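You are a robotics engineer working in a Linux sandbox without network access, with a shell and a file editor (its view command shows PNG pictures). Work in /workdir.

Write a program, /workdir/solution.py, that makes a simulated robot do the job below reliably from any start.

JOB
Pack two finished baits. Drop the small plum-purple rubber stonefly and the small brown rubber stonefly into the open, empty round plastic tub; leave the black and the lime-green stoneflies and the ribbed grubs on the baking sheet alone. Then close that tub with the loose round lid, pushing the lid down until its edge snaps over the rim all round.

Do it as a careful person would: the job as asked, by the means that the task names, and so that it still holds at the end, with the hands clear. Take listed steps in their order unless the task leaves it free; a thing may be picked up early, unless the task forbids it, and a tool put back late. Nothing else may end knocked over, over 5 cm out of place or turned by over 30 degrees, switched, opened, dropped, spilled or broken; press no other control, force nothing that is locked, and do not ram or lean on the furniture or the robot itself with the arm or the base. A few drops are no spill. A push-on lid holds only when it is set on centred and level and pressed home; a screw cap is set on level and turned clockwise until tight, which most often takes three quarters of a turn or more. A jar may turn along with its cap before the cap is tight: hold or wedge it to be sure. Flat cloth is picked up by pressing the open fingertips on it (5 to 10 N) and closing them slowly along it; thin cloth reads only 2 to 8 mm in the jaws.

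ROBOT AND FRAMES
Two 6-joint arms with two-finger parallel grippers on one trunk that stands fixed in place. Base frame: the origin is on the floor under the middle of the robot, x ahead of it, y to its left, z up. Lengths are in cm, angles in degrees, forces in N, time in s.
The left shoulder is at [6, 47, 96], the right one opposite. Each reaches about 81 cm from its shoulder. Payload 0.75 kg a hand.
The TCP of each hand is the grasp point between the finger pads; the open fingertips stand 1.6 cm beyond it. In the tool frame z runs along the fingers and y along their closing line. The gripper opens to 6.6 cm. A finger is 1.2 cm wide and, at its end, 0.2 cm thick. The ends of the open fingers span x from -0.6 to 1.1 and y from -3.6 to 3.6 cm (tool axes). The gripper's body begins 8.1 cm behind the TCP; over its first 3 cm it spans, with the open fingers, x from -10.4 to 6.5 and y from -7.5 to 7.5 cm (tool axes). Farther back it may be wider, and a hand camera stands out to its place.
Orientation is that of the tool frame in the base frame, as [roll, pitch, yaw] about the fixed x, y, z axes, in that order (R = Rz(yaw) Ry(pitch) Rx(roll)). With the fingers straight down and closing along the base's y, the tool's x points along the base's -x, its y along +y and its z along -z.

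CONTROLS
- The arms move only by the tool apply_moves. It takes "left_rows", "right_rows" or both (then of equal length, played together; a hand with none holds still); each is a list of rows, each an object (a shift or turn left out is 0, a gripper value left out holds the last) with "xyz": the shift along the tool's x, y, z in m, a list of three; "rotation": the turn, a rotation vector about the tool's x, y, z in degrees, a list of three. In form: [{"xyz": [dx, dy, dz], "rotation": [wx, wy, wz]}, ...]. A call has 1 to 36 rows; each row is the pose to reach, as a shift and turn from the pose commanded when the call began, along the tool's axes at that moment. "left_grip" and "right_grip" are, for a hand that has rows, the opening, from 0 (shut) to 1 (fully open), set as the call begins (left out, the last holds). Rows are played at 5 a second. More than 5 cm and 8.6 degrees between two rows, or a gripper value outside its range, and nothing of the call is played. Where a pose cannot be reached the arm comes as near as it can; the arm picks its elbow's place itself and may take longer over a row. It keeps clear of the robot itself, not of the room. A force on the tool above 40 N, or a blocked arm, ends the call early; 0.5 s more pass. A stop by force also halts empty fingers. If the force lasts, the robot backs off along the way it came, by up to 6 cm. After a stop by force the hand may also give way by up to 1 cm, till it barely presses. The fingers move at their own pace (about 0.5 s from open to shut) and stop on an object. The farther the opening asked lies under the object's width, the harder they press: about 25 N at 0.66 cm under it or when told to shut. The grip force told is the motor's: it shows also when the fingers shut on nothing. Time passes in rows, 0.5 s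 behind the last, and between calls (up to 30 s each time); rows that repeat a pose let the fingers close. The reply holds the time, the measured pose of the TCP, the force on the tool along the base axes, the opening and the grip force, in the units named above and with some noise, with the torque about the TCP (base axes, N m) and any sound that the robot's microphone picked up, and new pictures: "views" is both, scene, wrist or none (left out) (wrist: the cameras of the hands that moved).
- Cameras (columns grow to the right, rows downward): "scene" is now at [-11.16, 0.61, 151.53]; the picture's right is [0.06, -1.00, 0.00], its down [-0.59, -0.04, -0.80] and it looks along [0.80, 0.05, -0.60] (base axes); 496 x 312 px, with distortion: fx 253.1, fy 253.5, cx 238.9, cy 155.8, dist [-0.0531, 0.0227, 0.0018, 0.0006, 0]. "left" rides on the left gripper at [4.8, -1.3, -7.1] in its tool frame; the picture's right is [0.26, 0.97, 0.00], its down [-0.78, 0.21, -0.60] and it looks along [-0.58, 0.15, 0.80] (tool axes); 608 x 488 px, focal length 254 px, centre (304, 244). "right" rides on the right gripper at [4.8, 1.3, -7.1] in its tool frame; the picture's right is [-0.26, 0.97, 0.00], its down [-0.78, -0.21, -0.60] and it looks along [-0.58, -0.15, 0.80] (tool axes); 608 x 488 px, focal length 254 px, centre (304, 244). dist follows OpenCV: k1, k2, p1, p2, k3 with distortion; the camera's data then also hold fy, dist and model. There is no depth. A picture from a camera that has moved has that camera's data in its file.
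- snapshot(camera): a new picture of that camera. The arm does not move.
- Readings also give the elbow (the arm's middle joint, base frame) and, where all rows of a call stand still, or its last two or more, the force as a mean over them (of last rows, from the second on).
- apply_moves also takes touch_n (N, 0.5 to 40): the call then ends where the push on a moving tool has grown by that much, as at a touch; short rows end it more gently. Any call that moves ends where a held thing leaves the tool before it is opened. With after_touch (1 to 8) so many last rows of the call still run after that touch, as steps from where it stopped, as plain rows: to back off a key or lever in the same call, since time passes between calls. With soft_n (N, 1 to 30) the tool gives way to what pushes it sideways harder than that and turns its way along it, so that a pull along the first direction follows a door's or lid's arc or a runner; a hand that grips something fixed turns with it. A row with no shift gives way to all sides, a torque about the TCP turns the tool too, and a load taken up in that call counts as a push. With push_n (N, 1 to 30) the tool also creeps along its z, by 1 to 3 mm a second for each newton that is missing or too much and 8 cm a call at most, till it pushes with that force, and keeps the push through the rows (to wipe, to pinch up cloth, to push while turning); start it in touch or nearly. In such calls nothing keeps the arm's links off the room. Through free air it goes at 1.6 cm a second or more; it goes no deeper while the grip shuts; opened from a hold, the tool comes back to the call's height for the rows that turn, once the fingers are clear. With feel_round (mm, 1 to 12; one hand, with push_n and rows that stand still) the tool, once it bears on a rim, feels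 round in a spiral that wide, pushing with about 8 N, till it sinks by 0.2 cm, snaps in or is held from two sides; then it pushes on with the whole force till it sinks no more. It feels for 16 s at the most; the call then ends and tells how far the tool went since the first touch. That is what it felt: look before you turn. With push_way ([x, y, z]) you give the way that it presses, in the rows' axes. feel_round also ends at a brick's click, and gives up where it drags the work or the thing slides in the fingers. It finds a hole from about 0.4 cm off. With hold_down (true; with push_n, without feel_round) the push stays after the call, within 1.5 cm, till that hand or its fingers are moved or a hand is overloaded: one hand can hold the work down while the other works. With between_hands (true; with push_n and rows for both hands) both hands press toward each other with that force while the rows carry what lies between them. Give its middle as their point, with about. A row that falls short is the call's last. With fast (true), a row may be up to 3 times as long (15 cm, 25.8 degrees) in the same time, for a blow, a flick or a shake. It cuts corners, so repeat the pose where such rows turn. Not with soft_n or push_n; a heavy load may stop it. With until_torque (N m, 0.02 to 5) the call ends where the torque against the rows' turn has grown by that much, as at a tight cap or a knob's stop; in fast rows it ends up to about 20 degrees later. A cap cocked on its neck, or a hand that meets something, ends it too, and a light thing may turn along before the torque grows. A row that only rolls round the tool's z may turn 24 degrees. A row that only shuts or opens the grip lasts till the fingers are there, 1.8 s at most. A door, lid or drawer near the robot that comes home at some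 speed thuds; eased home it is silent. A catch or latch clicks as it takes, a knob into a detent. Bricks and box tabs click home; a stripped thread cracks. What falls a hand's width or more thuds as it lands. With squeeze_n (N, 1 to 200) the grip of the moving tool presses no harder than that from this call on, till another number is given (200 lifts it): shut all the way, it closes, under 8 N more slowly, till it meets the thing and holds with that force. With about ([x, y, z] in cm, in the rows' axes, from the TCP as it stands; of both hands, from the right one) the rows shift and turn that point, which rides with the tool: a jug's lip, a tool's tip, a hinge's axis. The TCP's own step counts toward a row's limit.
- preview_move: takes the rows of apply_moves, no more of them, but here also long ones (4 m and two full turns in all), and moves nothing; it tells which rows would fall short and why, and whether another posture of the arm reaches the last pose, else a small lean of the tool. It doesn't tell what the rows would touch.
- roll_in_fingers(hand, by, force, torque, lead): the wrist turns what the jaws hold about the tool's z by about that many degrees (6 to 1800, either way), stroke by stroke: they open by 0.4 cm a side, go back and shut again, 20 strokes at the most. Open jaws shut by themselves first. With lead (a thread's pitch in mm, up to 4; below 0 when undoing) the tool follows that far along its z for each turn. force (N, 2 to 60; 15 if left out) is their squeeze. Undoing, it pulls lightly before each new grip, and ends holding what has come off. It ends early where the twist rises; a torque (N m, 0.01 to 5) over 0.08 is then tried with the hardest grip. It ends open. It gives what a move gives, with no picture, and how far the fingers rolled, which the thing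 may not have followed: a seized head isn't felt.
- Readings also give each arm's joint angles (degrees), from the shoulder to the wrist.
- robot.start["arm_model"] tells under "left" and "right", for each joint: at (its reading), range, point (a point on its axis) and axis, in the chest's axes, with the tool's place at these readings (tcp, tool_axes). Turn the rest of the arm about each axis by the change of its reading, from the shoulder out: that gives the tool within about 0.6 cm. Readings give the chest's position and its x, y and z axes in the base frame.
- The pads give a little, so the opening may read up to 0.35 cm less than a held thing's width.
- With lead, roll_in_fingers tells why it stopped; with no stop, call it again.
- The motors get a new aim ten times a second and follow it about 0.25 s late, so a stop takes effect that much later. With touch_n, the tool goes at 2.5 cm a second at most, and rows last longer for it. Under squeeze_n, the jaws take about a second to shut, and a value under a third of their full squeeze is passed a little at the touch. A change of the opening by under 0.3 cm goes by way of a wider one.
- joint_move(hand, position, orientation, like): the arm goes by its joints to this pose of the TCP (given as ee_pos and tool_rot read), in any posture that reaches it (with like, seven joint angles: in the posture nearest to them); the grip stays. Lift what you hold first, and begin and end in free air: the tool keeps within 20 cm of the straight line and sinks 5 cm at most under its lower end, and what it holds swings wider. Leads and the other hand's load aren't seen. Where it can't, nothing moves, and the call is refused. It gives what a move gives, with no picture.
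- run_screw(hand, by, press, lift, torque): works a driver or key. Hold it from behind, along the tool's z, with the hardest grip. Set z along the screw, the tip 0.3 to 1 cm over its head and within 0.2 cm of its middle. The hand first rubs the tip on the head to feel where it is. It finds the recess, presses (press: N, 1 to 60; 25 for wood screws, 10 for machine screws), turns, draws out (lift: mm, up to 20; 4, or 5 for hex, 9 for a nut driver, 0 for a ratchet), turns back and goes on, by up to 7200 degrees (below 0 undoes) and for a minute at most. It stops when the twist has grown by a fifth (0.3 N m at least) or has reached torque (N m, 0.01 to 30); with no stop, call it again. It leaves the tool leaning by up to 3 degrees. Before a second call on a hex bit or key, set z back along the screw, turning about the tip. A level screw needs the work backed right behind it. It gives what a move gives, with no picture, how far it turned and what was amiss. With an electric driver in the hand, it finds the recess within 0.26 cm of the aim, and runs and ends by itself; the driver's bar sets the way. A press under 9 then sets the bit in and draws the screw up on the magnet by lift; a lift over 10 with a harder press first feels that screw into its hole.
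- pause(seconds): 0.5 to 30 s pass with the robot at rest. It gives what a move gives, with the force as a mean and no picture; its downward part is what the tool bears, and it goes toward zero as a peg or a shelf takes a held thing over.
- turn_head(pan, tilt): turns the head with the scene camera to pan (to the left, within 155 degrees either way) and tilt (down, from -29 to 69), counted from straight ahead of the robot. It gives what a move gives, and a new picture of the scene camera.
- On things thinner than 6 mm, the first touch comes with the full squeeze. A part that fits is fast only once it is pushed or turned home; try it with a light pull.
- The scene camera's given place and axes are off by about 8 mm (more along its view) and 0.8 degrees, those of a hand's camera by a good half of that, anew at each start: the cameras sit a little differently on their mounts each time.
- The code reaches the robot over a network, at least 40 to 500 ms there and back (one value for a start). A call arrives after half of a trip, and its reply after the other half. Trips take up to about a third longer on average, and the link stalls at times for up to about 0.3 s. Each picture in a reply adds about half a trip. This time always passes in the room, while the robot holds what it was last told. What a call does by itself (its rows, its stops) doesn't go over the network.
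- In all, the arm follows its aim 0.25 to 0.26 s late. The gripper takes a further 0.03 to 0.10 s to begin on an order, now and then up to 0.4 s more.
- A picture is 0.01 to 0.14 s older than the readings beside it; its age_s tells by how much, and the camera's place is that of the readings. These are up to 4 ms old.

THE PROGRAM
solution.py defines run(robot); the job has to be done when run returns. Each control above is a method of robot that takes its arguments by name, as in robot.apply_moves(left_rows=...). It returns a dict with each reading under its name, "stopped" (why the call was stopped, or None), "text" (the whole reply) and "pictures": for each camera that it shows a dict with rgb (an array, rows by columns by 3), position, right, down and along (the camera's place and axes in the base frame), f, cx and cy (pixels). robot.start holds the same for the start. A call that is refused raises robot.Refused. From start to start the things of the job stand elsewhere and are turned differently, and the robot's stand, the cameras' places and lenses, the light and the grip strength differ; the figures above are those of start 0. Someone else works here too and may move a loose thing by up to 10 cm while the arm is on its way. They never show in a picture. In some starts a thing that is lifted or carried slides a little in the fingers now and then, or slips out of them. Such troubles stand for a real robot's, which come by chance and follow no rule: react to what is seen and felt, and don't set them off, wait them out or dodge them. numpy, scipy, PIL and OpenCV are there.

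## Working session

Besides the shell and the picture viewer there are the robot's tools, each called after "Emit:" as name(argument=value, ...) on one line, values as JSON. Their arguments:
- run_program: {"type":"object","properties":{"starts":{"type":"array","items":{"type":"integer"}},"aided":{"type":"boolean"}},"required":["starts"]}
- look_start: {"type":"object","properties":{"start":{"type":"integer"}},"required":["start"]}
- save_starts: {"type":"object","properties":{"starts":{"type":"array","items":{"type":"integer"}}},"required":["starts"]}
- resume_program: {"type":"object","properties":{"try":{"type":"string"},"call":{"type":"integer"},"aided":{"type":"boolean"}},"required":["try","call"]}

Start 0 reads:
time: 0.0
left_ee_pos: [25.69, 13.52, 118.7]
left_tool_rot: [179.6, -0.3, 179.9]
left_force: [-1.5, 0.5, -1.4]
left_ft_torque: [-0.06, -0.04, 0.0]
left_opening: 6.6
left_grasp_force: 0.1
left_joint angles: [59.5, 14.0, 0.0, 46.0, 0.1, 120.6, 59.4]
left_elbow: [12.49, 35.69, 123.94]
right_ee_pos: [30.06, -47.03, 115.84]
right_tool_rot: [-179.9, -0.4, -179.9]
right_force: [-0.1, 0.5, 0.5]
right_ft_torque: [0.0, 0.03, -0.04]
right_opening: 6.63
right_grasp_force: 0.1
right_joint angles: [0.0, -19.2, 0.0, 90.7, -0.1, 108.9, -0.1]
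right_elbow: [1.61, -47.33, 126.24]
chest position: [-0.01, -0.01, 95.99]
chest axes: [[1.0, 0.0, 0.0], [0.0, 1.0, 0.0], [0.0, 0.0, 1.0]]
head pan, tilt: [3.7, 36.5]
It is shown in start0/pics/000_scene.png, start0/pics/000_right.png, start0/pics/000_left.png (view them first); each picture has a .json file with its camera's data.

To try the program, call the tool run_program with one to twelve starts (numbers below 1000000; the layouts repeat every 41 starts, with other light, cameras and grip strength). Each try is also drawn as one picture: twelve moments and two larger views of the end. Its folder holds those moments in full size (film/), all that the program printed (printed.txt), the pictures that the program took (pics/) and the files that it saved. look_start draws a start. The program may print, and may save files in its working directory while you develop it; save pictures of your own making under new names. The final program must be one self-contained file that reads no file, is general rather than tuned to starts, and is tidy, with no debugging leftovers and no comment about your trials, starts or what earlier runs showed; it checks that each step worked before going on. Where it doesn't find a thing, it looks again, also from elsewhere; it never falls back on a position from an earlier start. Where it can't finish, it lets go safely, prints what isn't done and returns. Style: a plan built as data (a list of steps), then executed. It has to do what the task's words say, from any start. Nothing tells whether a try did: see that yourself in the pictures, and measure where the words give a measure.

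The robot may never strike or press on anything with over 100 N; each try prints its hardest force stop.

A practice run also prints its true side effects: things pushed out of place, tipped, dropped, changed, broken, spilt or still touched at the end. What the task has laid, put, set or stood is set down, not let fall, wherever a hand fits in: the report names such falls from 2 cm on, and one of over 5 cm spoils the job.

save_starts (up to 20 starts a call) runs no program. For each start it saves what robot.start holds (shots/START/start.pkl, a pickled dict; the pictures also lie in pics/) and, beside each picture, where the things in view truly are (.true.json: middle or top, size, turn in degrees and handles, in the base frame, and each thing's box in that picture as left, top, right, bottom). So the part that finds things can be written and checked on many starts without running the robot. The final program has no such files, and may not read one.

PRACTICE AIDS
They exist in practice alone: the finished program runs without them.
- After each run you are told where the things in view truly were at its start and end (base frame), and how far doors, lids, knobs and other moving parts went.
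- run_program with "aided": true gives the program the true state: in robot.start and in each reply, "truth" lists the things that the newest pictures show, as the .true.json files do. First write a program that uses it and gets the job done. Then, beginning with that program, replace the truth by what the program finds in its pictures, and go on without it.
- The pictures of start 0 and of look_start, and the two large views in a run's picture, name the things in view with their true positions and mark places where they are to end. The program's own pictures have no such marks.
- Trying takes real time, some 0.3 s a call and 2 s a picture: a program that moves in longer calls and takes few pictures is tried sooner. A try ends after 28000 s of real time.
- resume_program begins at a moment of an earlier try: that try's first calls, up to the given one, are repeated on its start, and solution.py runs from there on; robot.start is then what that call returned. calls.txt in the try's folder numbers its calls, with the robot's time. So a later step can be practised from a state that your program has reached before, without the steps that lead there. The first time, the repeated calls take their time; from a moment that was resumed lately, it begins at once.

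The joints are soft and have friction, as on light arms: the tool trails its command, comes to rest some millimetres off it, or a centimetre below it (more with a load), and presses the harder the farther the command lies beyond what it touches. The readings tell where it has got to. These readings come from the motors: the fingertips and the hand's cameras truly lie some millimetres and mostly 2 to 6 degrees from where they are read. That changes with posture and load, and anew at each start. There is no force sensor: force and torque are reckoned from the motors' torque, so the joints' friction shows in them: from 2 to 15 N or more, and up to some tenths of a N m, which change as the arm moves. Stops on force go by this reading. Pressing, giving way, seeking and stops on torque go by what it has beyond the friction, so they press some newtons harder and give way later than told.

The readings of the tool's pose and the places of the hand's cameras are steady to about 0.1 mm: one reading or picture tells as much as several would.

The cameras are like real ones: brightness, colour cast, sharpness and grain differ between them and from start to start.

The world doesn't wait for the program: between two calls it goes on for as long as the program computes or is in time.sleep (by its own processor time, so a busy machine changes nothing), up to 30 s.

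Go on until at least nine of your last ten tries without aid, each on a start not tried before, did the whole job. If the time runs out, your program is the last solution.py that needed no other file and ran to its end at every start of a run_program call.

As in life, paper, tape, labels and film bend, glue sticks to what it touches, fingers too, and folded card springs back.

```bash
cd /workdir; ls -laR . | head -50; cat start0/pics/*.json; nproc; free -g; python3 -c "import cv2, scipy, numpy; print(cv2.__version__, scipy.__version__, numpy.__version__)"; pip list 2>/dev/null
```

```text
.:
total 16
drwxr-xr-x  4 agent agent 4096 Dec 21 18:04 .
drwxr-xr-x 22 root  root  4096 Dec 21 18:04 ..
drwxr-xr-x  2 agent agent 4096 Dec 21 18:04 pics
drwxr-xr-x  3 agent agent 4096 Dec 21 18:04 start0

./pics:
total 8
drwxr-xr-x 2 agent agent 4096 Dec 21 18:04 .
drwxr-xr-x 4 agent agent 4096 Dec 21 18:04 ..

./start0:
total 12
drwxr-xr-x 3 agent agent 4096 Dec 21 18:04 .
drwxr-xr-x 4 agent agent 4096 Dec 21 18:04 ..
drwxr-xr-x 2 agent agent 4096 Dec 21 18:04 pics

./start0/pics:
total 984
drwxr-xr-x 2 agent agent   4096 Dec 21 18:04 .
drwxr-xr-x 3 agent agent   4096 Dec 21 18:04 ..
-rw-r--r-- 1 agent agent    196 Jan  1  1970 000_left.json
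-rw-r--r-- 1 agent agent 381375 Jan  1  1970 000_left.png
-rw-r--r-- 1 agent agent    197 Jan  1  1970 000_right.json
-rw-r--r-- 1 agent agent 360080 Jan  1  1970 000_right.png
-rw-r--r-- 1 agent agent    274 Jan  1  1970 000_scene.json
-rw-r--r-- 1 agent agent 237773 Jan  1  1970 000_scene.png
{"position": [20.93, 12.17, 125.76], "right": [-0.2541, 0.9671, 0.0083], "down": [0.7794, 0.1998, 0.5939], "along": [0.5726, 0.1574, -0.8046], "f": 253.7, "cx": 304.0, "cy": 244.0, "age_s": 0.049}{"position": [25.23, -45.7, 122.92], "right": [0.2554, 0.9668, -0.0044], "down": [0.7794, -0.2032, 0.5925], "along": [0.572, -0.1547, -0.8056], "f": 253.7, "cx": 304.0, "cy": 244.0, "age_s": 0.032}{"position": [-11.16, 0.61, 151.53], "right": [0.0641, -0.9979, 0.0], "down": [-0.5943, -0.0382, -0.8034], "along": [0.8017, 0.0515, -0.5955], "f": 253.1, "cx": 238.9, "cy": 155.8, "fy": 253.5, "dist": [-0.0531, 0.0227, 0.0018, 0.0006, 0], "model": "radial", "age_s": 0.057}2
               total        used        free      shared  buff/cache   available
Mem:               3           0           3           0           0           3
Swap:              0           0           0
4.12.0 1.16.1 2.3.5
```

View /workdir/start0/pics/000_scene.png

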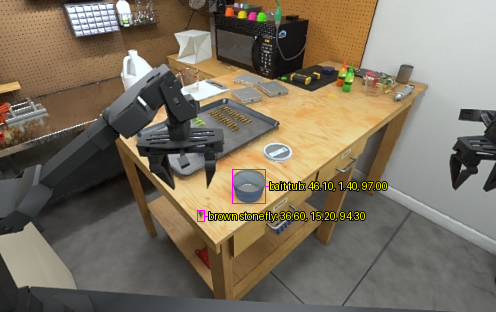

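View /workdir/start0/pics/000_right.png

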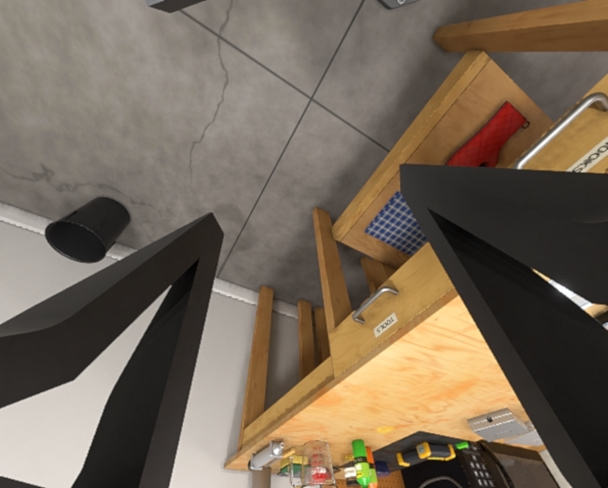

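View /workdir/start0/pics/000_left.png

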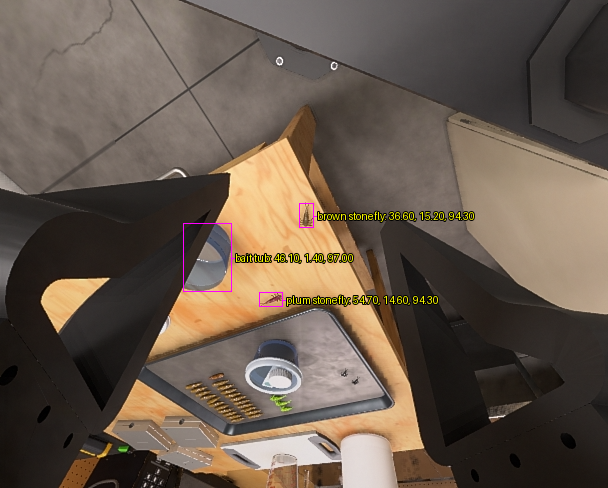

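Emit:
save_starts(starts=[0,1,2,3,4,5,6,7,8,9,10,11,12,13,14,15,16,17,18,19])

```text
shots/0: start.pkl, pics/000_scene.true.json, pics/000_right.true.json, pics/000_left.true.json
shots/1: start.pkl, pics/000_scene.true.json, pics/000_right.true.json, pics/000_left.true.json
shots/2: start.pkl, pics/000_scene.true.json, pics/000_right.true.json, pics/000_left.true.json
shots/3: start.pkl, pics/000_scene.true.json, pics/000_right.true.json, pics/000_left.true.json
shots/4: start.pkl, pics/000_scene.true.json, pics/000_right.true.json, pics/000_left.true.json
shots/5: start.pkl, pics/000_scene.true.json, pics/000_right.true.json, pics/000_left.true.json
shots/6: start.pkl, pics/000_scene.true.json, pics/000_right.true.json, pics/000_left.true.json
shots/7: start.pkl, pics/000_scene.true.json, pics/000_right.true.json, pics/000_left.true.json
shots/8: start.pkl, pics/000_scene.true.json, pics/000_right.true.json, pics/000_left.true.json
shots/9: start.pkl, pics/000_scene.true.json, pics/000_right.true.json, pics/000_left.true.json
shots/10: start.pkl, pics/000_scene.true.json, pics/000_right.true.json, pics/000_left.true.json
shots/11: start.pkl, pics/000_scene.true.json, pics/000_right.true.json, pics/000_left.true.json
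shots/12: start.pkl, pics/000_scene.true.json, pics/000_right.true.json, pics/000_left.true.json
shots/13: start.pkl, pics/000_scene.true.json, pics/000_right.true.json, pics/000_left.true.json
shots/14: start.pkl, pics/000_scene.true.json, pics/000_right.true.json, pics/000_left.true.json
shots/15: start.pkl, pics/000_scene.true.json, pics/000_right.true.json, pics/000_left.true.json
shots/16: start.pkl, pics/000_scene.true.json, pics/000_right.true.json, pics/000_left.true.json
shots/17: start.pkl, pics/000_scene.true.json, pics/000_right.true.json, pics/000_left.true.json
shots/18: start.pkl, pics/000_scene.true.json, pics/000_right.true.json, pics/000_left.true.json
shots/19: start.pkl, pics/000_scene.true.json, pics/000_right.true.json, pics/000_left.true.json
```

Emit:
look_start(start=1)

```text
time: 0.0
left_ee_pos: [28.48, 21.07, 118.69]
left_tool_rot: [179.6, -0.4, -180.0]
left_force: [0.5, -0.3, 0.0]
left_ft_torque: [-0.03, -0.04, 0.0]
left_opening: 6.6
left_grasp_force: 0.0
left_joint angles: [49.1, 3.0, 0.0, 61.3, 0.0, 116.3, 49.0]
left_elbow: [11.04, 41.4, 125.68]
right_ee_pos: [30.04, -46.99, 115.84]
right_tool_rot: [180.0, -0.3, 179.8]
right_force: [0.6, -0.7, 0.2]
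right_ft_torque: [0.02, 0.04, 0.02]
right_opening: 6.61
right_grasp_force: 0.0
right_joint angles: [0.0, -19.3, 0.0, 90.8, 0.0, 108.9, 0.2]
right_elbow: [2.02, -46.93, 126.46]
chest position: [-0.01, -0.01, 96.01]
chest axes: [[1.0, 0.0, 0.0], [0.0, 1.0, 0.0], [0.0, 0.0, 1.0]]
head pan, tilt: [-1.1, 37.7]
pictures: runs/002_start1/pics/000_scene.png, runs/002_start1/pics/000_right.png, runs/002_start1/pics/000_left.png
```

Emit:
save_starts(starts=[20,21,22,23,24,25,26,27,28,29])

```text
shots/20: start.pkl, pics/000_scene.true.json, pics/000_right.true.json, pics/000_left.true.json
shots/21: start.pkl, pics/000_scene.true.json, pics/000_right.true.json, pics/000_left.true.json
shots/22: start.pkl, pics/000_scene.true.json, pics/000_right.true.json, pics/000_left.true.json
shots/23: start.pkl, pics/000_scene.true.json, pics/000_right.true.json, pics/000_left.true.json
shots/24: start.pkl, pics/000_scene.true.json, pics/000_right.true.json, pics/000_left.true.json
shots/25: start.pkl, pics/000_scene.true.json, pics/000_right.true.json, pics/000_left.true.json
shots/26: start.pkl, pics/000_scene.true.json, pics/000_right.true.json, pics/000_left.true.json
shots/27: start.pkl, pics/000_scene.true.json, pics/000_right.true.json, pics/000_left.true.json
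shots/28: start.pkl, pics/000_scene.true.json, pics/000_right.true.json, pics/000_left.true.json
shots/29: start.pkl, pics/000_scene.true.json, pics/000_right.true.json, pics/000_left.true.json
```

```bash
cd /workdir; cat shots/0/pics/*.true.json; echo; python3 -c "
import pickle
d=pickle.load(open('shots/0/start.pkl','rb'))
for k,v in d.items():
    if k=='pictures':
        for c,p in v.items():
            print(c,{a:(b.shape if a=='rgb' else b) for a,b in p.items()})
    else: print(k,repr(v))
"
```

```text
{"time_s": 0.0, "things": [{"name": "plum stonefly", "centre": [54.7, 14.6, 94.3], "size": [3.6, 0.8, 0.7], "yaw": 140.0, "tilt": 0, "foot_top_z": [94.0, 94.7], "box": [259, 292, 282, 306]}, {"name": "bait tub", "centre": [46.1, 1.4, 97.0], "size": [10.3, 10.1, 5.9], "yaw": 109.0, "tilt": 0, "foot_top_z": [94.0, 99.9], "box": [183, 223, 231, 291]}, {"name": "brown stonefly", "centre": [36.6, 15.2, 94.3], "size": [2.7, 0.8, 0.7], "yaw": 14.0, "tilt": 0, "foot_top_z": [94.0, 94.7], "box": [299, 203, 313, 227]}]}{"time_s": 0.0, "things": [{"name": "plum stonefly", "centre": [54.7, 14.6, 94.3], "size": [3.6, 0.8, 0.7], "yaw": 140.0, "tilt": 0, "foot_top_z": [94.0, 94.7]}, {"name": "bait tub", "centre": [46.1, 1.4, 97.0], "size": [10.3, 10.1, 5.9], "yaw": 109.0, "tilt": 0, "foot_top_z": [94.0, 99.9]}, {"name": "brown stonefly", "centre": [36.6, 15.2, 94.3], "size": [2.7, 0.8, 0.7], "yaw": 14.0, "tilt": 0, "foot_top_z": [94.0, 94.7]}]}{"time_s": 0.0, "things": [{"name": "plum stonefly", "centre": [54.7, 14.6, 94.3], "size": [3.6, 0.8, 0.7], "yaw": 140.0, "tilt": 0, "foot_top_z": [94.0, 94.7]}, {"name": "bait tub", "centre": [46.1, 1.4, 97.0], "size": [10.3, 10.1, 5.9], "yaw": 109.0, "tilt": 0, "foot_top_z": [94.0, 99.9], "box": [232, 169, 265, 203]}, {"name": "brown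 stonefly", "centre": [36.6, 15.2, 94.3], "size": [2.7, 0.8, 0.7], "yaw": 14.0, "tilt": 0, "foot_top_z": [94.0, 94.7], "box": [197, 210, 204, 221]}]}
stopped None
text 'time: 0.0\nleft_ee_pos: [25.69, 13.52, 118.7]\nleft_tool_rot: [179.6, -0.3, 179.9]\nleft_force: [-1.5, 0.5, -1.4]\nleft_ft_torque: [-0.06, -0.04, 0.0]\nleft_opening: 6.6\nleft_grasp_force: 0.1\nleft_joint angles: [59.5, 14.0, 0.0, 46.0, 0.1, 120.6, 59.4]\nleft_elbow: [12.49, 35.69, 123.94]\nright_ee_pos: [30.06, -47.03, 115.84]\nright_tool_rot: [-179.9, -0.4, -179.9]\nright_force: [-0.1, 0.5, 0.5]\nright_ft_torque: [0.0, 0.03, -0.04]\nright_opening: 6.63\nright_grasp_force: 0.1\nright_joint angles: [0.0, -19.2, 0.0, 90.7, -0.1, 108.9, -0.1]\nright_elbow: [1.61, -47.33, 126.24]\nchest position: [-0.01, -0.01, 95.99]\nchest axes: [[1.0, 0.0, 0.0], [0.0, 1.0, 0.0], [0.0, 0.0, 1.0]]\nhead pan, tilt: [3.7, 36.5]'
time 0.0
left_ee_pos [25.69, 13.52, 118.7]
left_tool_rot [179.6, -0.3, 179.9]
left_force [-1.5, 0.5, -1.4]
left_ft_torque [-0.06, -0.04, 0.0]
left_opening 6.6
left_grasp_force 0.1
left_joint angles [59.5, 14.0, 0.0, 46.0, 0.1, 120.6, 59.4]
left_elbow [12.49, 35.69, 123.94]
right_ee_pos [30.06, -47.03, 115.84]
right_tool_rot [-179.9, -0.4, -179.9]
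right_force [-0.1, 0.5, 0.5]
right_ft_torque [0.0, 0.03, -0.04]
right_opening 6.63
right_grasp_force 0.1
right_joint angles [0.0, -19.2, 0.0, 90.7, -0.1, 108.9, -0.1]
right_elbow [1.61, -47.33, 126.24]
chest position [-0.01, -0.01, 95.99]
chest axes [[1.0, 0.0, 0.0], [0.0, 1.0, 0.0], [0.0, 0.0, 1.0]]
head pan, tilt [3.7, 36.5]
scene {'position': array([-11.16,   0.61, 151.53]), 'right': array([ 0.0641, -0.9979,  0.    ]), 'down': array([-0.5943, -0.0382, -0.8034]), 'along': array([ 0.8017,  0.0515, -0.5955]), 'f': 253.1, 'cx': 238.9, 'cy': 155.8, 'fy': 253.5, 'dist': array([-0.0531,  0.0227,  0.0018,  0.0006,  0.    ]), 'model': 'radial', 'age_s': 0.057, 'rgb': (312, 496, 3)}
right {'position': array([ 25.23, -45.7 , 122.92]), 'right': array([ 0.2554,  0.9668, -0.0044]), 'down': array([ 0.7794, -0.2032,  0.5925]), 'along': array([ 0.572 , -0.1547, -0.8056]), 'f': 253.7, 'cx': 304.0, 'cy': 244.0, 'age_s': 0.032, 'rgb': (488, 608, 3)}
left {'position': array([ 20.93,  12.17, 125.76]), 'right': array([-0.2541,  0.9671,  0.0083]), 'down': array([0.7794, 0.1998, 0.5939]), 'along': array([ 0.5726,  0.1574, -0.8046]), 'f': 253.7, 'cx': 304.0, 'cy': 244.0, 'age_s': 0.049, 'rgb': (488, 608, 3)}
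arm_model {'left': {'at': [59.5, 14.03, 0.0, 45.97, 0.07, 120.56, 59.42], 'range': [[-175.0, 175.0], [-104.0, 70.0], [0.0, 0.0], [2.0, 178.0], [-175.0, 175.0], [-105.0, 126.0], [-175.0, 175.0]], 'point': [[6.0, 47.0, -4.8], [6.0, 47.0, 0.0], [6.0, 47.0, 0.0], [12.62, 35.76, 27.66], [21.41, 20.83, 37.66], [25.81, 13.37, 42.66], [25.75, 13.45, 32.19]], 'axis': [[0.0, 0.0, -1.0], [0.8616, 0.5076, 0.0], [0.0, 0.0, 0.0], [0.8616, 0.5076, 0.0], [-0.4395, 0.7462, -0.5], [0.8619, 0.507, -0.0011], [0.0059, -0.0078, 1.0]], 'slides': [False, False, False, False, False, False, False], 'tcp': [25.7, 13.53, 22.69], 'tool_axes': [[-1.0, 0.0012, 0.0051], [0.0012, 1.0, 0.0078], [-0.0051, 0.0078, -1.0]]}, 'right': {'at': [-0.02, -19.22, 0.0, 90.72, -0.11, 108.91, -0.15], 'range': [[-175.0, 175.0], [-104.0, 70.0], [0.0, 0.0], [2.0, 178.0], [-175.0, 175.0], [-105.0, 126.0], [-175.0, 175.0]], 'point': [[6.0, -47.0, -4.81], [6.0, -47.0, 0.0], [6.0, -47.0, 0.0], [1.75, -47.0, 30.29], [20.71, -47.0, 36.64], [30.19, -47.01, 39.81], [30.12, -47.03, 29.34]], 'axis': [[0.0, 0.0, 1.0], [0.0003, 1.0, 0.0], [0.0, 0.0, 0.0], [0.0003, 1.0, 0.0], [0.9483, -0.0003, 0.3174], [0.0009, 1.0, -0.0019], [-0.007, -0.0019, -1.0]], 'slides': [False, False, False, False, False, False, False], 'tcp': [30.06, -47.04, 19.84], 'tool_axes': [[-1.0, -0.0009, 0.0063], [-0.0009, 1.0, -0.0018], [-0.0063, -0.0018, -1.0]]}}
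```

```bash
cd /workdir; mkdir -p dev; cat > dev/table.py <<'E'
import json,pickle,glob
for s in range(30):
    d=pickle.load(open(f'shots/{s}/start.pkl','rb'))
    th={}
    for c in ['scene','left','right']:
        for t in json.load(open(f'shots/{s}/pics/000_{c}.true.json'))['things']:
            th[t['name']]=t
    print(s,d['left_ee_pos'],d['right_ee_pos'],d['head pan, tilt'],d['pictures']['scene']['position'])
    for n,t in th.items(): print('    ',n,t['centre'],t['size'],t['yaw'],t['foot_top_z'])
E
python3 dev/table.py
python3 - <<'E'
import pickle,numpy as np,cv2
for k in range(3):
    ims=[pickle.load(open(f'/workdir/shots/{s}/start.pkl','rb'))['pictures']['scene']['rgb'].copy() for s in range(k*9,k*9+9)]
    for i,im in enumerate(ims): cv2.putText(im,str(k*9+i),(5,20),0,0.7,(255,255,0),2)
    m=np.vstack([np.hstack(ims[i*3:i*3+3]) for i in range(3)])
    cv2.imwrite(f'/workdir/dev/m{k}.png',m[...,::-1])
E
```

```text
0 [25.69, 13.52, 118.7] [30.06, -47.03, 115.84] [3.7, 36.5] [-11.16   0.61 151.53]
     plum stonefly [54.7, 14.6, 94.3] [3.6, 0.8, 0.7] 140.0 [94.0, 94.7]
     bait tub [46.1, 1.4, 97.0] [10.3, 10.1, 5.9] 109.0 [94.0, 99.9]
     brown stonefly [36.6, 15.2, 94.3] [2.7, 0.8, 0.7] 14.0 [94.0, 94.7]
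1 [28.48, 21.07, 118.69] [30.04, -46.99, 115.84] [-1.1, 37.7] [-11.22  -0.19 151.33]
     plum stonefly [48.0, 14.9, 94.3] [3.6, 0.8, 0.7] 144.0 [94.0, 94.7]
     bait tub [62.9, 14.7, 97.4] [10.3, 10.1, 5.9] -90.0 [94.4, 100.3]
     brown stonefly [45.3, 20.6, 94.3] [2.7, 0.8, 0.7] -118.0 [94.0, 94.7]
     jug cap [61.9, 17.0, 101.2] [4.4, 4.3, 1.4] -90.0 [100.5, 101.9]
     tub lid [62.9, 14.7, 99.9] [11.4, 11.4, 1.2] -90.0 [99.3, 100.5]Traceback (most recent call last):
  File "/workdir/dev/table.py", line 9, in <module>
    for n,t in th.items(): print('    ',n,t['centre'],t['size'],t['yaw'],t['foot_top_z'])
                                                      ~^^^^^^^^
KeyError: 'size'
```

View /workdir/dev/m0.png

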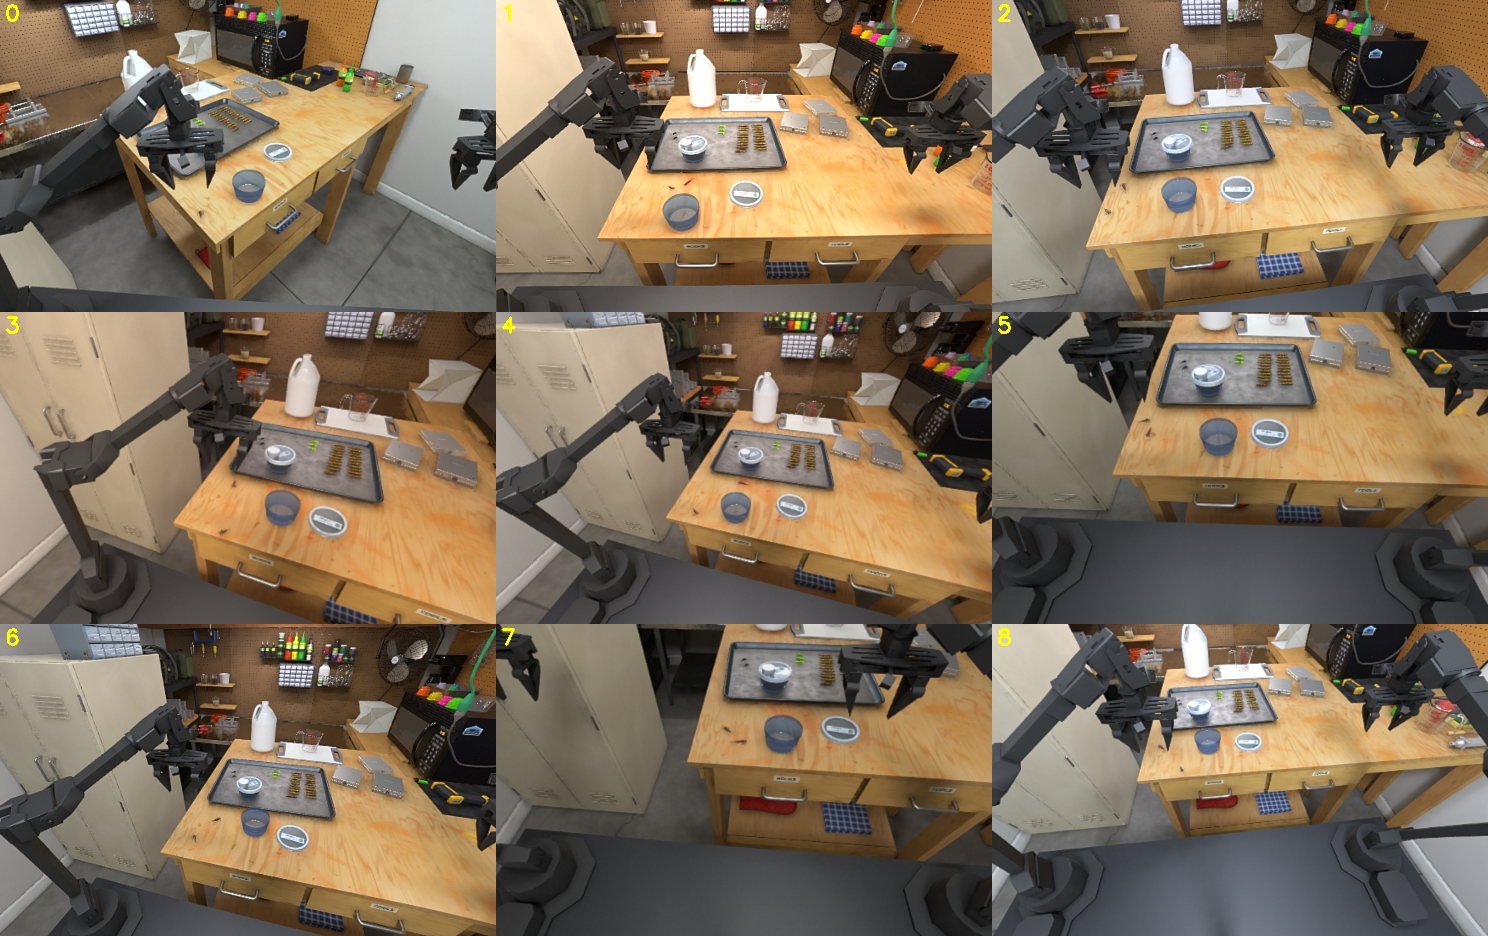

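```bash
cd /workdir; cat > dev/table.py <<'E'
import json,pickle,glob
for s in range(30):
    d=pickle.load(open(f'shots/{s}/start.pkl','rb'))
    th={}
    for c in ['scene','left','right']:
        for t in json.load(open(f'shots/{s}/pics/000_{c}.true.json'))['things']:
            t=dict(t); t.pop('box',None)
            th[json.dumps(t)]=t
    p=d['pictures']['scene']
    print(s,d['left_ee_pos'],d['right_ee_pos'],d['head pan, tilt'],p['position'],p['f'],p['rgb'].shape)
    for n,t in th.items(): 
        if s in(1,2): print('   ',t)
        else: print('    ',t['name'],t.get('centre',t.get('top')),t.get('yaw'),end=';')
    print()
E
python3 dev/table.py
```

```text
0 [25.69, 13.52, 118.7] [30.06, -47.03, 115.84] [3.7, 36.5] [-11.16   0.61 151.53] 253.1 (312, 496, 3)
     plum stonefly [54.7, 14.6, 94.3] 140.0;     bait tub [46.1, 1.4, 97.0] 109.0;     brown stonefly [36.6, 15.2, 94.3] 14.0;
1 [28.48, 21.07, 118.69] [30.04, -46.99, 115.84] [-1.1, 37.7] [-11.22  -0.19 151.33] 232.1 (312, 496, 3)
    {'name': 'plum stonefly', 'centre': [48.0, 14.9, 94.3], 'size': [3.6, 0.8, 0.7], 'yaw': 144.0, 'tilt': 0, 'foot_top_z': [94.0, 94.7]}
    {'name': 'bait tub', 'centre': [32.2, 14.1, 97.0], 'size': [10.3, 10.1, 5.9], 'yaw': 81.0, 'tilt': 0, 'foot_top_z': [94.0, 99.9]}
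    {'name': 'brown stonefly', 'centre': [45.3, 20.6, 94.3], 'size': [2.7, 0.8, 0.7], 'yaw': -118.0, 'tilt': 0, 'foot_top_z': [94.0, 94.7]}
    {'name': 'jug cap', 'centre': [61.9, 17.0, 101.2], 'size': [4.4, 4.3, 1.4], 'yaw': -90.0, 'tilt': 0, 'foot_top_z': [100.5, 101.9]}
    {'name': 'tub lid', 'centre': [42.0, -5.0, 94.6], 'size': [11.4, 11.4, 1.2], 'yaw': -90.0, 'tilt': 0, 'foot_top_z': [94.0, 95.2]}
    {'name': 'tool drawer', 'centre': [43.6, -32.4, 83.5], 'handles': [[23.1, -32.4, 84.0]], 'moves': 'slides', 'axis': [-1.0, 0.0, 0.0], 'now': 0.0, 'shut_open': [0.0, 30.0]}
    {'name': 'tub lid', 'centre': [62.9, 14.7, 99.9], 'size': [11.4, 11.4, 1.2], 'yaw': -90.0, 'tilt': 0, 'foot_top_z': [99.3, 100.5]}
    {'name': 'hook drawer', 'centre': [43.6, 10.4, 83.5], 'handles': [[23.1, 10.4, 84.0]], 'moves': 'slides', 'axis': [-1.0, 0.0, 0.0], 'now': 0.0, 'shut_open': [0.0, 30.0]}
    {'name': 'plastisol puck', 'centre': [62.9, 14.7, 96.7], 'size': [8.6, 8.6, 3.8], 'yaw': -90.0, 'tilt': 0, 'foot_top_z': [94.8, 98.6]}
    {'name': 'bait tub', 'centre': [62.9, 14.7, 97.4], 'size': [10.3, 10.1, 5.9], 'yaw': -90.0, 'tilt': 0, 'foot_top_z': [94.4, 100.3]}
    {'name': 'chartreuse bottle cap', 'centre': [56.0, -82.0, 108.0], 'size': [2.4, 2.4, 4.3], 'yaw': -90.0, 'tilt': 0, 'foot_top_z': [105.8, 110.1]}

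2 [28.28, 21.38, 118.67] [30.06, -46.99, 115.82] [-6.3, 37.6] [-11.27  -1.04 151.35] 252.3 (312, 496, 3)
    {'name': 'plum stonefly', 'centre': [52.5, 27.0, 94.3], 'size': [3.6, 0.8, 0.7], 'yaw': 27.0, 'tilt': 0, 'foot_top_z': [94.0, 94.7]}
    {'name': 'bait tub', 'centre': [43.7, 7.9, 97.0], 'size': [10.3, 10.1, 5.9], 'yaw': 99.0, 'tilt': 0, 'foot_top_z': [94.0, 99.9]}
    {'name': 'brown stonefly', 'centre': [42.5, 29.9, 94.3], 'size': [2.7, 0.8, 0.7], 'yaw': -133.0, 'tilt': 0, 'foot_top_z': [94.0, 94.7]}
    {'name': 'tool drawer', 'centre': [48.6, -37.4, 83.5], 'handles': [[28.1, -37.4, 84.0]], 'moves': 'slides', 'axis': [-1.0, 0.0, 0.0], 'now': 0.0, 'shut_open': [0.0, 30.0]}
    {'name': 'jug cap', 'centre': [66.9, 12.0, 101.2], 'size': [4.4, 4.3, 1.4], 'yaw': -90.0, 'tilt': 0, 'foot_top_z': [100.5, 101.9]}
    {'name': 'tub lid', 'centre': [47.0, -10.0, 94.6], 'size': [11.4, 11.4, 1.2], 'yaw': -90.0, 'tilt': 0, 'foot_top_z': [94.0, 95.2]}
    {'name': 'hook drawer', 'centre': [48.6, 5.4, 83.5], 'handles': [[28.1, 5.4, 84.0]], 'moves': 'slides', 'axis': [-1.0, 0.0, 0.0], 'now': 0.0, 'shut_open': [0.0, 30.0]}
    {'name': 'tub lid', 'centre': [67.9, 9.7, 99.9], 'size': [11.4, 11.4, 1.2], 'yaw': -90.0, 'tilt': 0, 'foot_top_z': [99.3, 100.5]}

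3 [28.6, 20.89, 118.66] [30.02, -47.02, 115.83] [20.1, 38.4] [-11.84   3.24 151.22] 251.2 (312, 496, 3)
     plum stonefly [48.1, 26.9, 94.3] -166.0;     bait tub [39.8, 8.6, 97.0] 74.0;     brown stonefly [28.1, 22.2, 94.3] 136.0;     jug cap [61.9, 17.0, 101.2] -90.0;     tool drawer [43.6, -32.4, 83.5] None;     tub lid [42.0, -5.0, 94.6] -90.0;     tub lid [62.9, 14.7, 99.9] -90.0;     hook drawer [43.6, 10.4, 83.5] None;     plastisol puck [62.9, 14.7, 96.7] -90.0;     bait tub [62.9, 14.7, 97.4] -90.0;     chartreuse bottle cap [56.0, -82.0, 108.0] -90.0;
4 [28.96, 30.26, 118.74] [30.04, -47.0, 115.84] [15.0, 38.8] [-11.62   2.43 151.16] 202.1 (312, 496, 3)
     bait tub [33.8, 14.1, 97.0] 176.0;     brown stonefly [30.9, 28.4, 94.3] -129.0;     tool drawer [43.6, -32.4, 83.5] None;     jug cap [61.9, 17.0, 101.2] -90.0;     tub lid [62.9, 14.7, 99.9] -90.0;     hook drawer [43.6, 10.4, 83.5] None;     plastisol puck [62.9, 14.7, 96.7] -90.0;     bait tub [62.9, 14.7, 97.4] -90.0;     chartreuse bottle cap [56.0, -82.0, 108.0] -90.0;     tub lid [42.0, -5.0, 94.6] -90.0;
5 [27.95, 21.7, 118.64] [30.01, -46.98, 115.85] [2.0, 52.6] [-12.61   0.29 149.04] 257.3 (312, 496, 3)
     plum stonefly [41.5, 26.0, 94.3] 174.0;     bait tub [37.1, 4.8, 97.0] -169.0;     brown stonefly [46.3, 28.4, 94.3] -71.0;     tool drawer [43.6, -37.4, 83.5] None;     jug cap [61.9, 12.0, 101.2] -90.0;     tub lid [62.9, 9.7, 99.9] -90.0;     hook drawer [43.6, 5.4, 83.5] None;     tub lid [42.0, -10.0, 94.6] -90.0;     plastisol puck [62.9, 9.7, 96.7] -90.0;     bait tub [62.9, 9.7, 97.4] -90.0;
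6 [31.05, 28.11, 118.67] [30.06, -47.02, 115.82] [13.0, 34.1] [-11.23   2.19 151.93] 211.6 (312, 496, 3)
     plum stonefly [44.4, 24.1, 94.3] -50.0;     bait tub [43.7, 8.8, 97.0] -90.0;     brown stonefly [34.0, 28.6, 94.3] 35.0;     jug cap [61.9, 17.0, 101.2] -90.0;     tool drawer [43.6, -32.4, 83.5] None;     tub lid [62.9, 14.7, 99.9] -90.0;     plastisol puck [62.9, 14.7, 96.7] -90.0;     bait tub [62.9, 14.7, 97.4] -90.0;     hook drawer [43.6, 10.4, 83.5] None;     tub lid [42.0, -5.0, 94.6] -90.0;     chartreuse bottle cap [56.0, -82.0, 108.0] -90.0;
7 [30.06, 47.05, 118.44] [29.56, -19.55, 118.68] [4.4, 51.8] [-12.55   0.63 149.14] 275.6 (312, 496, 3)
     plum stonefly [44.5, 4.1, 94.3] -81.0;     bait tub [45.3, -7.5, 97.0] -44.0;     brown stonefly [49.1, 8.0, 94.3] 47.0;     tub lid [52.0, -25.0, 94.6] -90.0;     hook drawer [53.6, -9.6, 83.5] None;
8 [25.36, 14.16, 118.61] [30.06, -46.97, 115.82] [-7.3, 50.3] [-12.43  -1.06 149.37] 200.8 (312, 496, 3)
     plum stonefly [52.8, 20.7, 94.3] 42.0;     bait tub [50.9, 1.5, 97.0] -153.0;     brown stonefly [39.9, 12.0, 94.3] -160.0;     tool drawer [53.6, -42.4, 83.5] None;     tub lid [52.0, -15.0, 94.6] -90.0;
9 [29.83, 19.12, 118.61] [30.02, -47.0, 115.83] [2.4, 35.5] [-11.07   0.4  151.7 ] 268.3 (312, 496, 3)
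     plum stonefly [52.5, 13.5, 94.3] -157.0;     bait tub [41.6, 12.4, 97.0] 7.0;     brown stonefly [32.0, 19.1, 94.3] 58.0;     tool drawer [48.6, -37.4, 83.5] None;     tub lid [47.0, -10.0, 94.6] -90.0;     jug cap [66.9, 12.0, 101.2] -90.0;     hook drawer [48.6, 5.4, 83.5] None;     tub lid [67.9, 9.7, 99.9] -90.0;     plastisol puck [67.9, 9.7, 96.7] -90.0;
10 [30.08, 46.97, 118.29] [27.72, -22.05, 118.74] [10.0, 46.4] [-12.09   1.52 149.95] 215.9 (312, 496, 3)
     plum stonefly [41.2, 4.1, 94.3] -145.0;     bait tub [47.8, -10.4, 97.0] -69.0;     brown stonefly [37.2, 9.7, 94.3] -73.0;     tub lid [47.0, -30.0, 94.6] -90.0;     hook drawer [48.6, -14.6, 83.5] None;     jug cap [66.9, -8.0, 101.2] -90.0;
11 [29.88, 29.36, 118.71] [30.08, -47.03, 115.8] [-7.1, 55.4] [-13.    -0.96 148.65] 210.1 (312, 496, 3)
     plum stonefly [48.7, 27.2, 94.3] 152.0;     bait tub [37.2, 11.0, 97.0] 17.0;     brown stonefly [28.8, 22.4, 94.3] -106.0;     tool drawer [43.6, -32.4, 83.5] None;     jug cap [61.9, 17.0, 101.2] -90.0;     tub lid [62.9, 14.7, 99.9] -90.0;     plastisol puck [62.9, 14.7, 96.7] -90.0;     bait tub [62.9, 14.7, 97.4] -90.0;     hook drawer [43.6, 10.4, 83.5] None;     tub lid [42.0, -5.0, 94.6] -90.0;     chartreuse bottle cap [56.0, -82.0, 108.0] -90.0;
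12 [26.92, 23.06, 118.73] [30.0, -47.03, 115.8] [0.7, 38.6] [-1.1280e+01  1.2000e-01  1.5119e+02] 223.3 (312, 496, 3)
     plum stonefly [42.1, 19.2, 94.3] 173.0;     bait tub [40.0, 10.3, 97.0] -87.0;     brown stonefly [41.4, 30.1, 94.3] -106.0;     tool drawer [43.6, -32.4, 83.5] None;     jug cap [61.9, 17.0, 101.2] -90.0;     tub lid [42.0, -5.0, 94.6] -90.0;     hook drawer [43.6, 10.4, 83.5] None;     tub lid [62.9, 14.7, 99.9] -90.0;     plastisol puck [62.9, 14.7, 96.7] -90.0;     bait tub [62.9, 14.7, 97.4] -90.0;     chartreuse bottle cap [56.0, -82.0, 108.0] -90.0;
13 [30.07, 47.04, 118.34] [30.12, -18.64, 118.7] [3.1, 54.1] [-12.8    0.43 148.83] 217.1 (312, 496, 3)
     plum stonefly [33.9, 13.0, 94.3] -75.0;     bait tub [34.0, -8.1, 97.0] -121.0;     brown stonefly [44.7, 13.6, 94.3] 108.0;     tub lid [42.0, -25.0, 94.6] -90.0;     hook drawer [43.6, -9.6, 83.5] None;     jug cap [61.9, -3.0, 101.2] -90.0;     tub lid [62.9, -5.3, 99.9] -90.0;     plastisol puck [62.9, -5.3, 96.7] -90.0;     bait tub [62.9, -5.3, 97.4] -90.0;     amber grub [65.3, -23.8, 94.9] None;     olive grub [68.0, -24.6, 94.9] -88.0;
14 [29.56, 29.61, 118.74] [30.09, -47.1, 115.81] [0.2, 44.8] [-1.181e+01  2.000e-02  1.502e+02] 271.7 (312, 496, 3)
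     plum stonefly [39.5, 31.3, 94.3] 179.0;     bait tub [34.3, 11.1, 97.0] -23.0;     brown stonefly [31.2, 26.1, 94.3] -125.0;     tool drawer [43.6, -32.4, 83.5] None;     jug cap [61.9, 17.0, 101.2] -90.0;     tub lid [62.9, 14.7, 99.9] -90.0;     hook drawer [43.6, 10.4, 83.5] None;     plastisol puck [62.9, 14.7, 96.7] -90.0;     bait tub [62.9, 14.7, 97.4] -90.0;     tub lid [42.0, -5.0, 94.6] -90.0;     chartreuse bottle cap [56.0, -82.0, 108.0] -90.0;
15 [27.8, 21.94, 118.66] [30.05, -47.0, 115.85] [-3.8, 49.0] [-12.24  -0.56 149.56] 211.2 (312, 496, 3)
     plum stonefly [39.5, 28.7, 94.3] -86.0;     bait tub [45.7, 10.4, 97.0] 119.0;     brown stonefly [39.2, 23.5, 94.3] 36.0;     tool drawer [48.6, -37.4, 83.5] None;     jug cap [66.9, 12.0, 101.2] -90.0;     hook drawer [48.6, 5.4, 83.5] None;     tub lid [47.0, -10.0, 94.6] -90.0;
16 [26.88, 32.16, 118.74] [30.06, -46.98, 115.81] [4.3, 46.5] [-11.91   0.66 149.83] 197.0 (312, 496, 3)
     plum stonefly [39.1, 27.5, 94.3] -160.0;     bait tub [40.1, 16.6, 97.0] -40.0;     brown stonefly [54.8, 41.2, 94.3] -179.0;     tool drawer [48.6, -27.4, 83.5] None;     jug cap [66.9, 22.0, 101.2] -90.0;     hook drawer [48.6, 15.4, 83.5] None;
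17 [27.56, 22.34, 121.19] [30.03, -47.02, 115.85] [21.8, 40.6] [-12.1    3.45 150.86] 225.2 (312, 496, 3)
     plum stonefly [47.4, 19.6, 94.3] 132.0;     bait tub [42.8, 7.9, 97.0] -92.0;     brown stonefly [26.5, 19.9, 94.3] -98.0;     tool drawer [43.6, -37.4, 83.5] None;     jug cap [61.9, 12.0, 101.2] -90.0;     tub lid [62.9, 9.7, 99.9] -90.0;     tub lid [42.0, -10.0, 94.6] -90.0;     hook drawer [43.6, 5.4, 83.5] None;     plastisol puck [62.9, 9.7, 96.7] -90.0;     bait tub [62.9, 9.7, 97.4] -90.0;
18 [30.05, 47.0, 115.85] [26.36, -12.09, 118.56] [-11.4, 42.0] [-11.73  -1.81 150.64] 222.9 (312, 496, 3)
     plum stonefly [40.5, 6.9, 94.3] 12.0;     bait tub [38.0, -2.4, 97.0] 41.0;     tub lid [47.0, -20.0, 94.6] -90.0;     hook drawer [48.6, -4.6, 83.5] None;
19 [31.5, 27.54, 118.67] [30.05, -47.02, 115.87] [13.7, 51.3] [-12.7    1.94 149.22] 268.0 (312, 496, 3)
     plum stonefly [34.1, 22.5, 94.3] -41.0;     bait tub [41.4, 11.6, 97.0] 83.0;     brown stonefly [44.3, 31.7, 94.3] -67.0;     jug cap [61.9, 17.0, 101.2] -90.0;     tool drawer [43.6, -32.4, 83.5] None;     tub lid [62.9, 14.7, 99.9] -90.0;     plastisol puck [62.9, 14.7, 96.7] -90.0;     bait tub [62.9, 14.7, 97.4] -90.0;     hook drawer [43.6, 10.4, 83.5] None;     tub lid [42.0, -5.0, 94.6] -90.0;     chartreuse bottle cap [56.0, -82.0, 108.0] -90.0;
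20 [28.43, 30.68, 118.7] [30.06, -46.96, 115.82] [19.3, 45.7] [-12.39   2.92 150.06] 212.4 (312, 496, 3)
     plum stonefly [41.6, 20.9, 94.3] 64.0;     bait tub [30.8, 10.0, 97.0] 91.0;     brown stonefly [41.6, 28.6, 94.3] 90.0;     tool drawer [43.6, -32.4, 83.5] None;     jug cap [61.9, 17.0, 101.2] -90.0;     tub lid [62.9, 14.7, 99.9] -90.0;     hook drawer [43.6, 10.4, 83.5] None;     plastisol puck [62.9, 14.7, 96.7] -90.0;     bait tub [62.9, 14.7, 97.4] -90.0;     tub lid [42.0, -5.0, 94.6] -90.0;
21 [30.11, 46.98, 118.47] [28.96, -20.42, 118.72] [-0.6, 53.6] [-1.273e+01 -8.000e-02  1.489e+02] 228.1 (312, 496, 3)
     bait tub [36.3, -4.5, 97.0] -179.0;     brown stonefly [32.0, 8.8, 94.3] 146.0;     tub lid [42.0, -25.0, 94.6] -90.0;     hook drawer [43.6, -9.6, 83.5] None;     jug cap [61.9, -3.0, 101.2] -90.0;     tub lid [62.9, -5.3, 99.9] -90.0;     plastisol puck [62.9, -5.3, 96.7] -90.0;     bait tub [62.9, -5.3, 97.4] -90.0;     amber grub [65.3, -23.8, 94.9] None;
22 [29.2, 30.04, 118.73] [30.03, -46.99, 115.85] [22.5, 42.7] [-12.32   3.48 150.53] 243.3 (312, 496, 3)
     plum stonefly [49.3, 17.0, 94.3] -63.0;     bait tub [32.9, 13.9, 97.0] -152.0;     brown stonefly [35.6, 38.8, 94.3] -107.0;     jug cap [61.9, 22.0, 101.2] -90.0;     tub lid [62.9, 19.7, 99.9] -90.0;     tool drawer [43.6, -27.4, 83.5] None;     tub lid [42.0, 0.0, 94.6] -90.0;     hook drawer [43.6, 15.4, 83.5] None;     plastisol puck [62.9, 19.7, 96.7] -90.0;     bait tub [62.9, 19.7, 97.4] -90.0;     spare measuring cup [42.0, -85.4, 99.8] 10.0;
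23 [30.04, 46.99, 115.82] [26.39, -12.07, 118.65] [-15.5, 34.4] [-11.36  -2.6  151.88] 210.6 (312, 496, 3)
     plum stonefly [33.6, 5.7, 94.3] 91.0;     bait tub [40.6, -8.8, 97.0] 113.0;     brown stonefly [37.4, 14.9, 94.3] 108.0;     tub lid [42.0, -25.0, 94.6] -90.0;     hook drawer [43.6, -9.6, 83.5] None;     jug cap [61.9, -3.0, 101.2] -90.0;     tub lid [62.9, -5.3, 99.9] -90.0;     plastisol puck [62.9, -5.3, 96.7] -90.0;     bait tub [62.9, -5.3, 97.4] -90.0;
24 [30.07, 47.04, 118.39] [30.35, -18.42, 118.71] [-7.5, 47.6] [-12.15  -1.12 149.77] 275.8 (312, 496, 3)
     plum stonefly [36.9, -6.8, 94.3] 129.0;     bait tub [45.2, -7.5, 97.0] 93.0;     brown stonefly [44.4, 14.3, 94.3] -133.0;     tub lid [42.0, -25.0, 94.6] -90.0;     hook drawer [43.6, -9.6, 83.5] None;     jug cap [61.9, -3.0, 101.2] -90.0;     tub lid [62.9, -5.3, 99.9] -90.0;     plastisol puck [62.9, -5.3, 96.7] -90.0;     bait tub [62.9, -5.3, 97.4] -90.0;     amber grub [65.3, -23.8, 94.9] None;
25 [30.71, 28.5, 118.71] [30.05, -46.99, 115.81] [26.5, 50.7] [-13.28   3.71 149.31] 208.5 (312, 496, 3)
     plum stonefly [36.2, 27.8, 94.3] -111.0;     bait tub [35.7, 11.5, 97.0] -36.0;     brown stonefly [29.6, 30.0, 94.3] -79.0;     jug cap [61.9, 17.0, 101.2] -90.0;     tool drawer [43.6, -32.4, 83.5] None;     tub lid [62.9, 14.7, 99.9] -90.0;     plastisol puck [62.9, 14.7, 96.7] -90.0;     bait tub [62.9, 14.7, 97.4] -90.0;     hook drawer [43.6, 10.4, 83.5] None;     tub lid [42.0, -5.0, 94.6] -90.0;     chartreuse bottle cap [56.0, -82.0, 108.0] -90.0;
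26 [26.75, 11.2, 118.61] [26.41, -12.03, 118.63] [-12.3, 37.1] [-11.39  -2.03 151.44] 260.8 (312, 496, 3)
     plum stonefly [51.2, 8.3, 94.3] 128.0;     bait tub [40.3, -1.7, 97.0] -90.0;     brown stonefly [46.2, 15.4, 94.3] -10.0;     tub lid [47.0, -20.0, 94.6] -90.0;     hook drawer [48.6, -4.6, 83.5] None;     jug cap [66.9, 2.0, 101.2] -90.0;
27 [30.13, 18.66, 118.65] [30.04, -47.03, 115.81] [19.5, 47.3] [-12.55   2.89 149.81] 247.4 (312, 496, 3)
     plum stonefly [40.5, 23.2, 94.3] 141.0;     bait tub [36.7, 6.9, 97.0] 118.0;     tool drawer [48.6, -37.4, 83.5] None;     tub lid [47.0, -10.0, 94.6] -90.0;     jug cap [66.9, 12.0, 101.2] -90.0;     hook drawer [48.6, 5.4, 83.5] None;     tub lid [67.9, 9.7, 99.9] -90.0;     plastisol puck [67.9, 9.7, 96.7] -90.0;     bait tub [67.9, 9.7, 97.4] -90.0;
28 [30.06, 47.03, 118.39] [25.1, -14.63, 118.64] [-20.7, 44.6] [-12.37  -3.15 150.23] 217.6 (312, 496, 3)
     plum stonefly [48.7, 15.3, 94.3] -64.0;     bait tub [35.9, -5.9, 97.0] 61.0;     brown stonefly [47.2, -8.0, 94.3] 119.0;     tub lid [42.0, -25.0, 94.6] -90.0;     hook drawer [43.6, -9.6, 83.5] None;     jug cap [61.9, -3.0, 101.2] -90.0;     tub lid [62.9, -5.3, 99.9] -90.0;     plastisol puck [62.9, -5.3, 96.7] -90.0;     bait tub [62.9, -5.3, 97.4] -90.0;
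29 [30.11, 18.77, 118.67] [30.07, -47.07, 115.84] [10.1, 51.8] [-12.65   1.44 149.15] 250.5 (312, 496, 3)
     plum stonefly [48.1, 13.9, 94.3] -23.0;     bait tub [44.8, 5.8, 97.0] 179.0;     brown stonefly [44.2, 24.5, 94.3] -173.0;     tool drawer [48.6, -37.4, 83.5] None;     jug cap [66.9, 12.0, 101.2] -90.0;     tub lid [47.0, -10.0, 94.6] -90.0;     hook drawer [48.6, 5.4, 83.5] None;     tub lid [67.9, 9.7, 99.9] -90.0;     plastisol puck [67.9, 9.7, 96.7] -90.0;     bait tub [67.9, 9.7, 97.4] -90.0;
```

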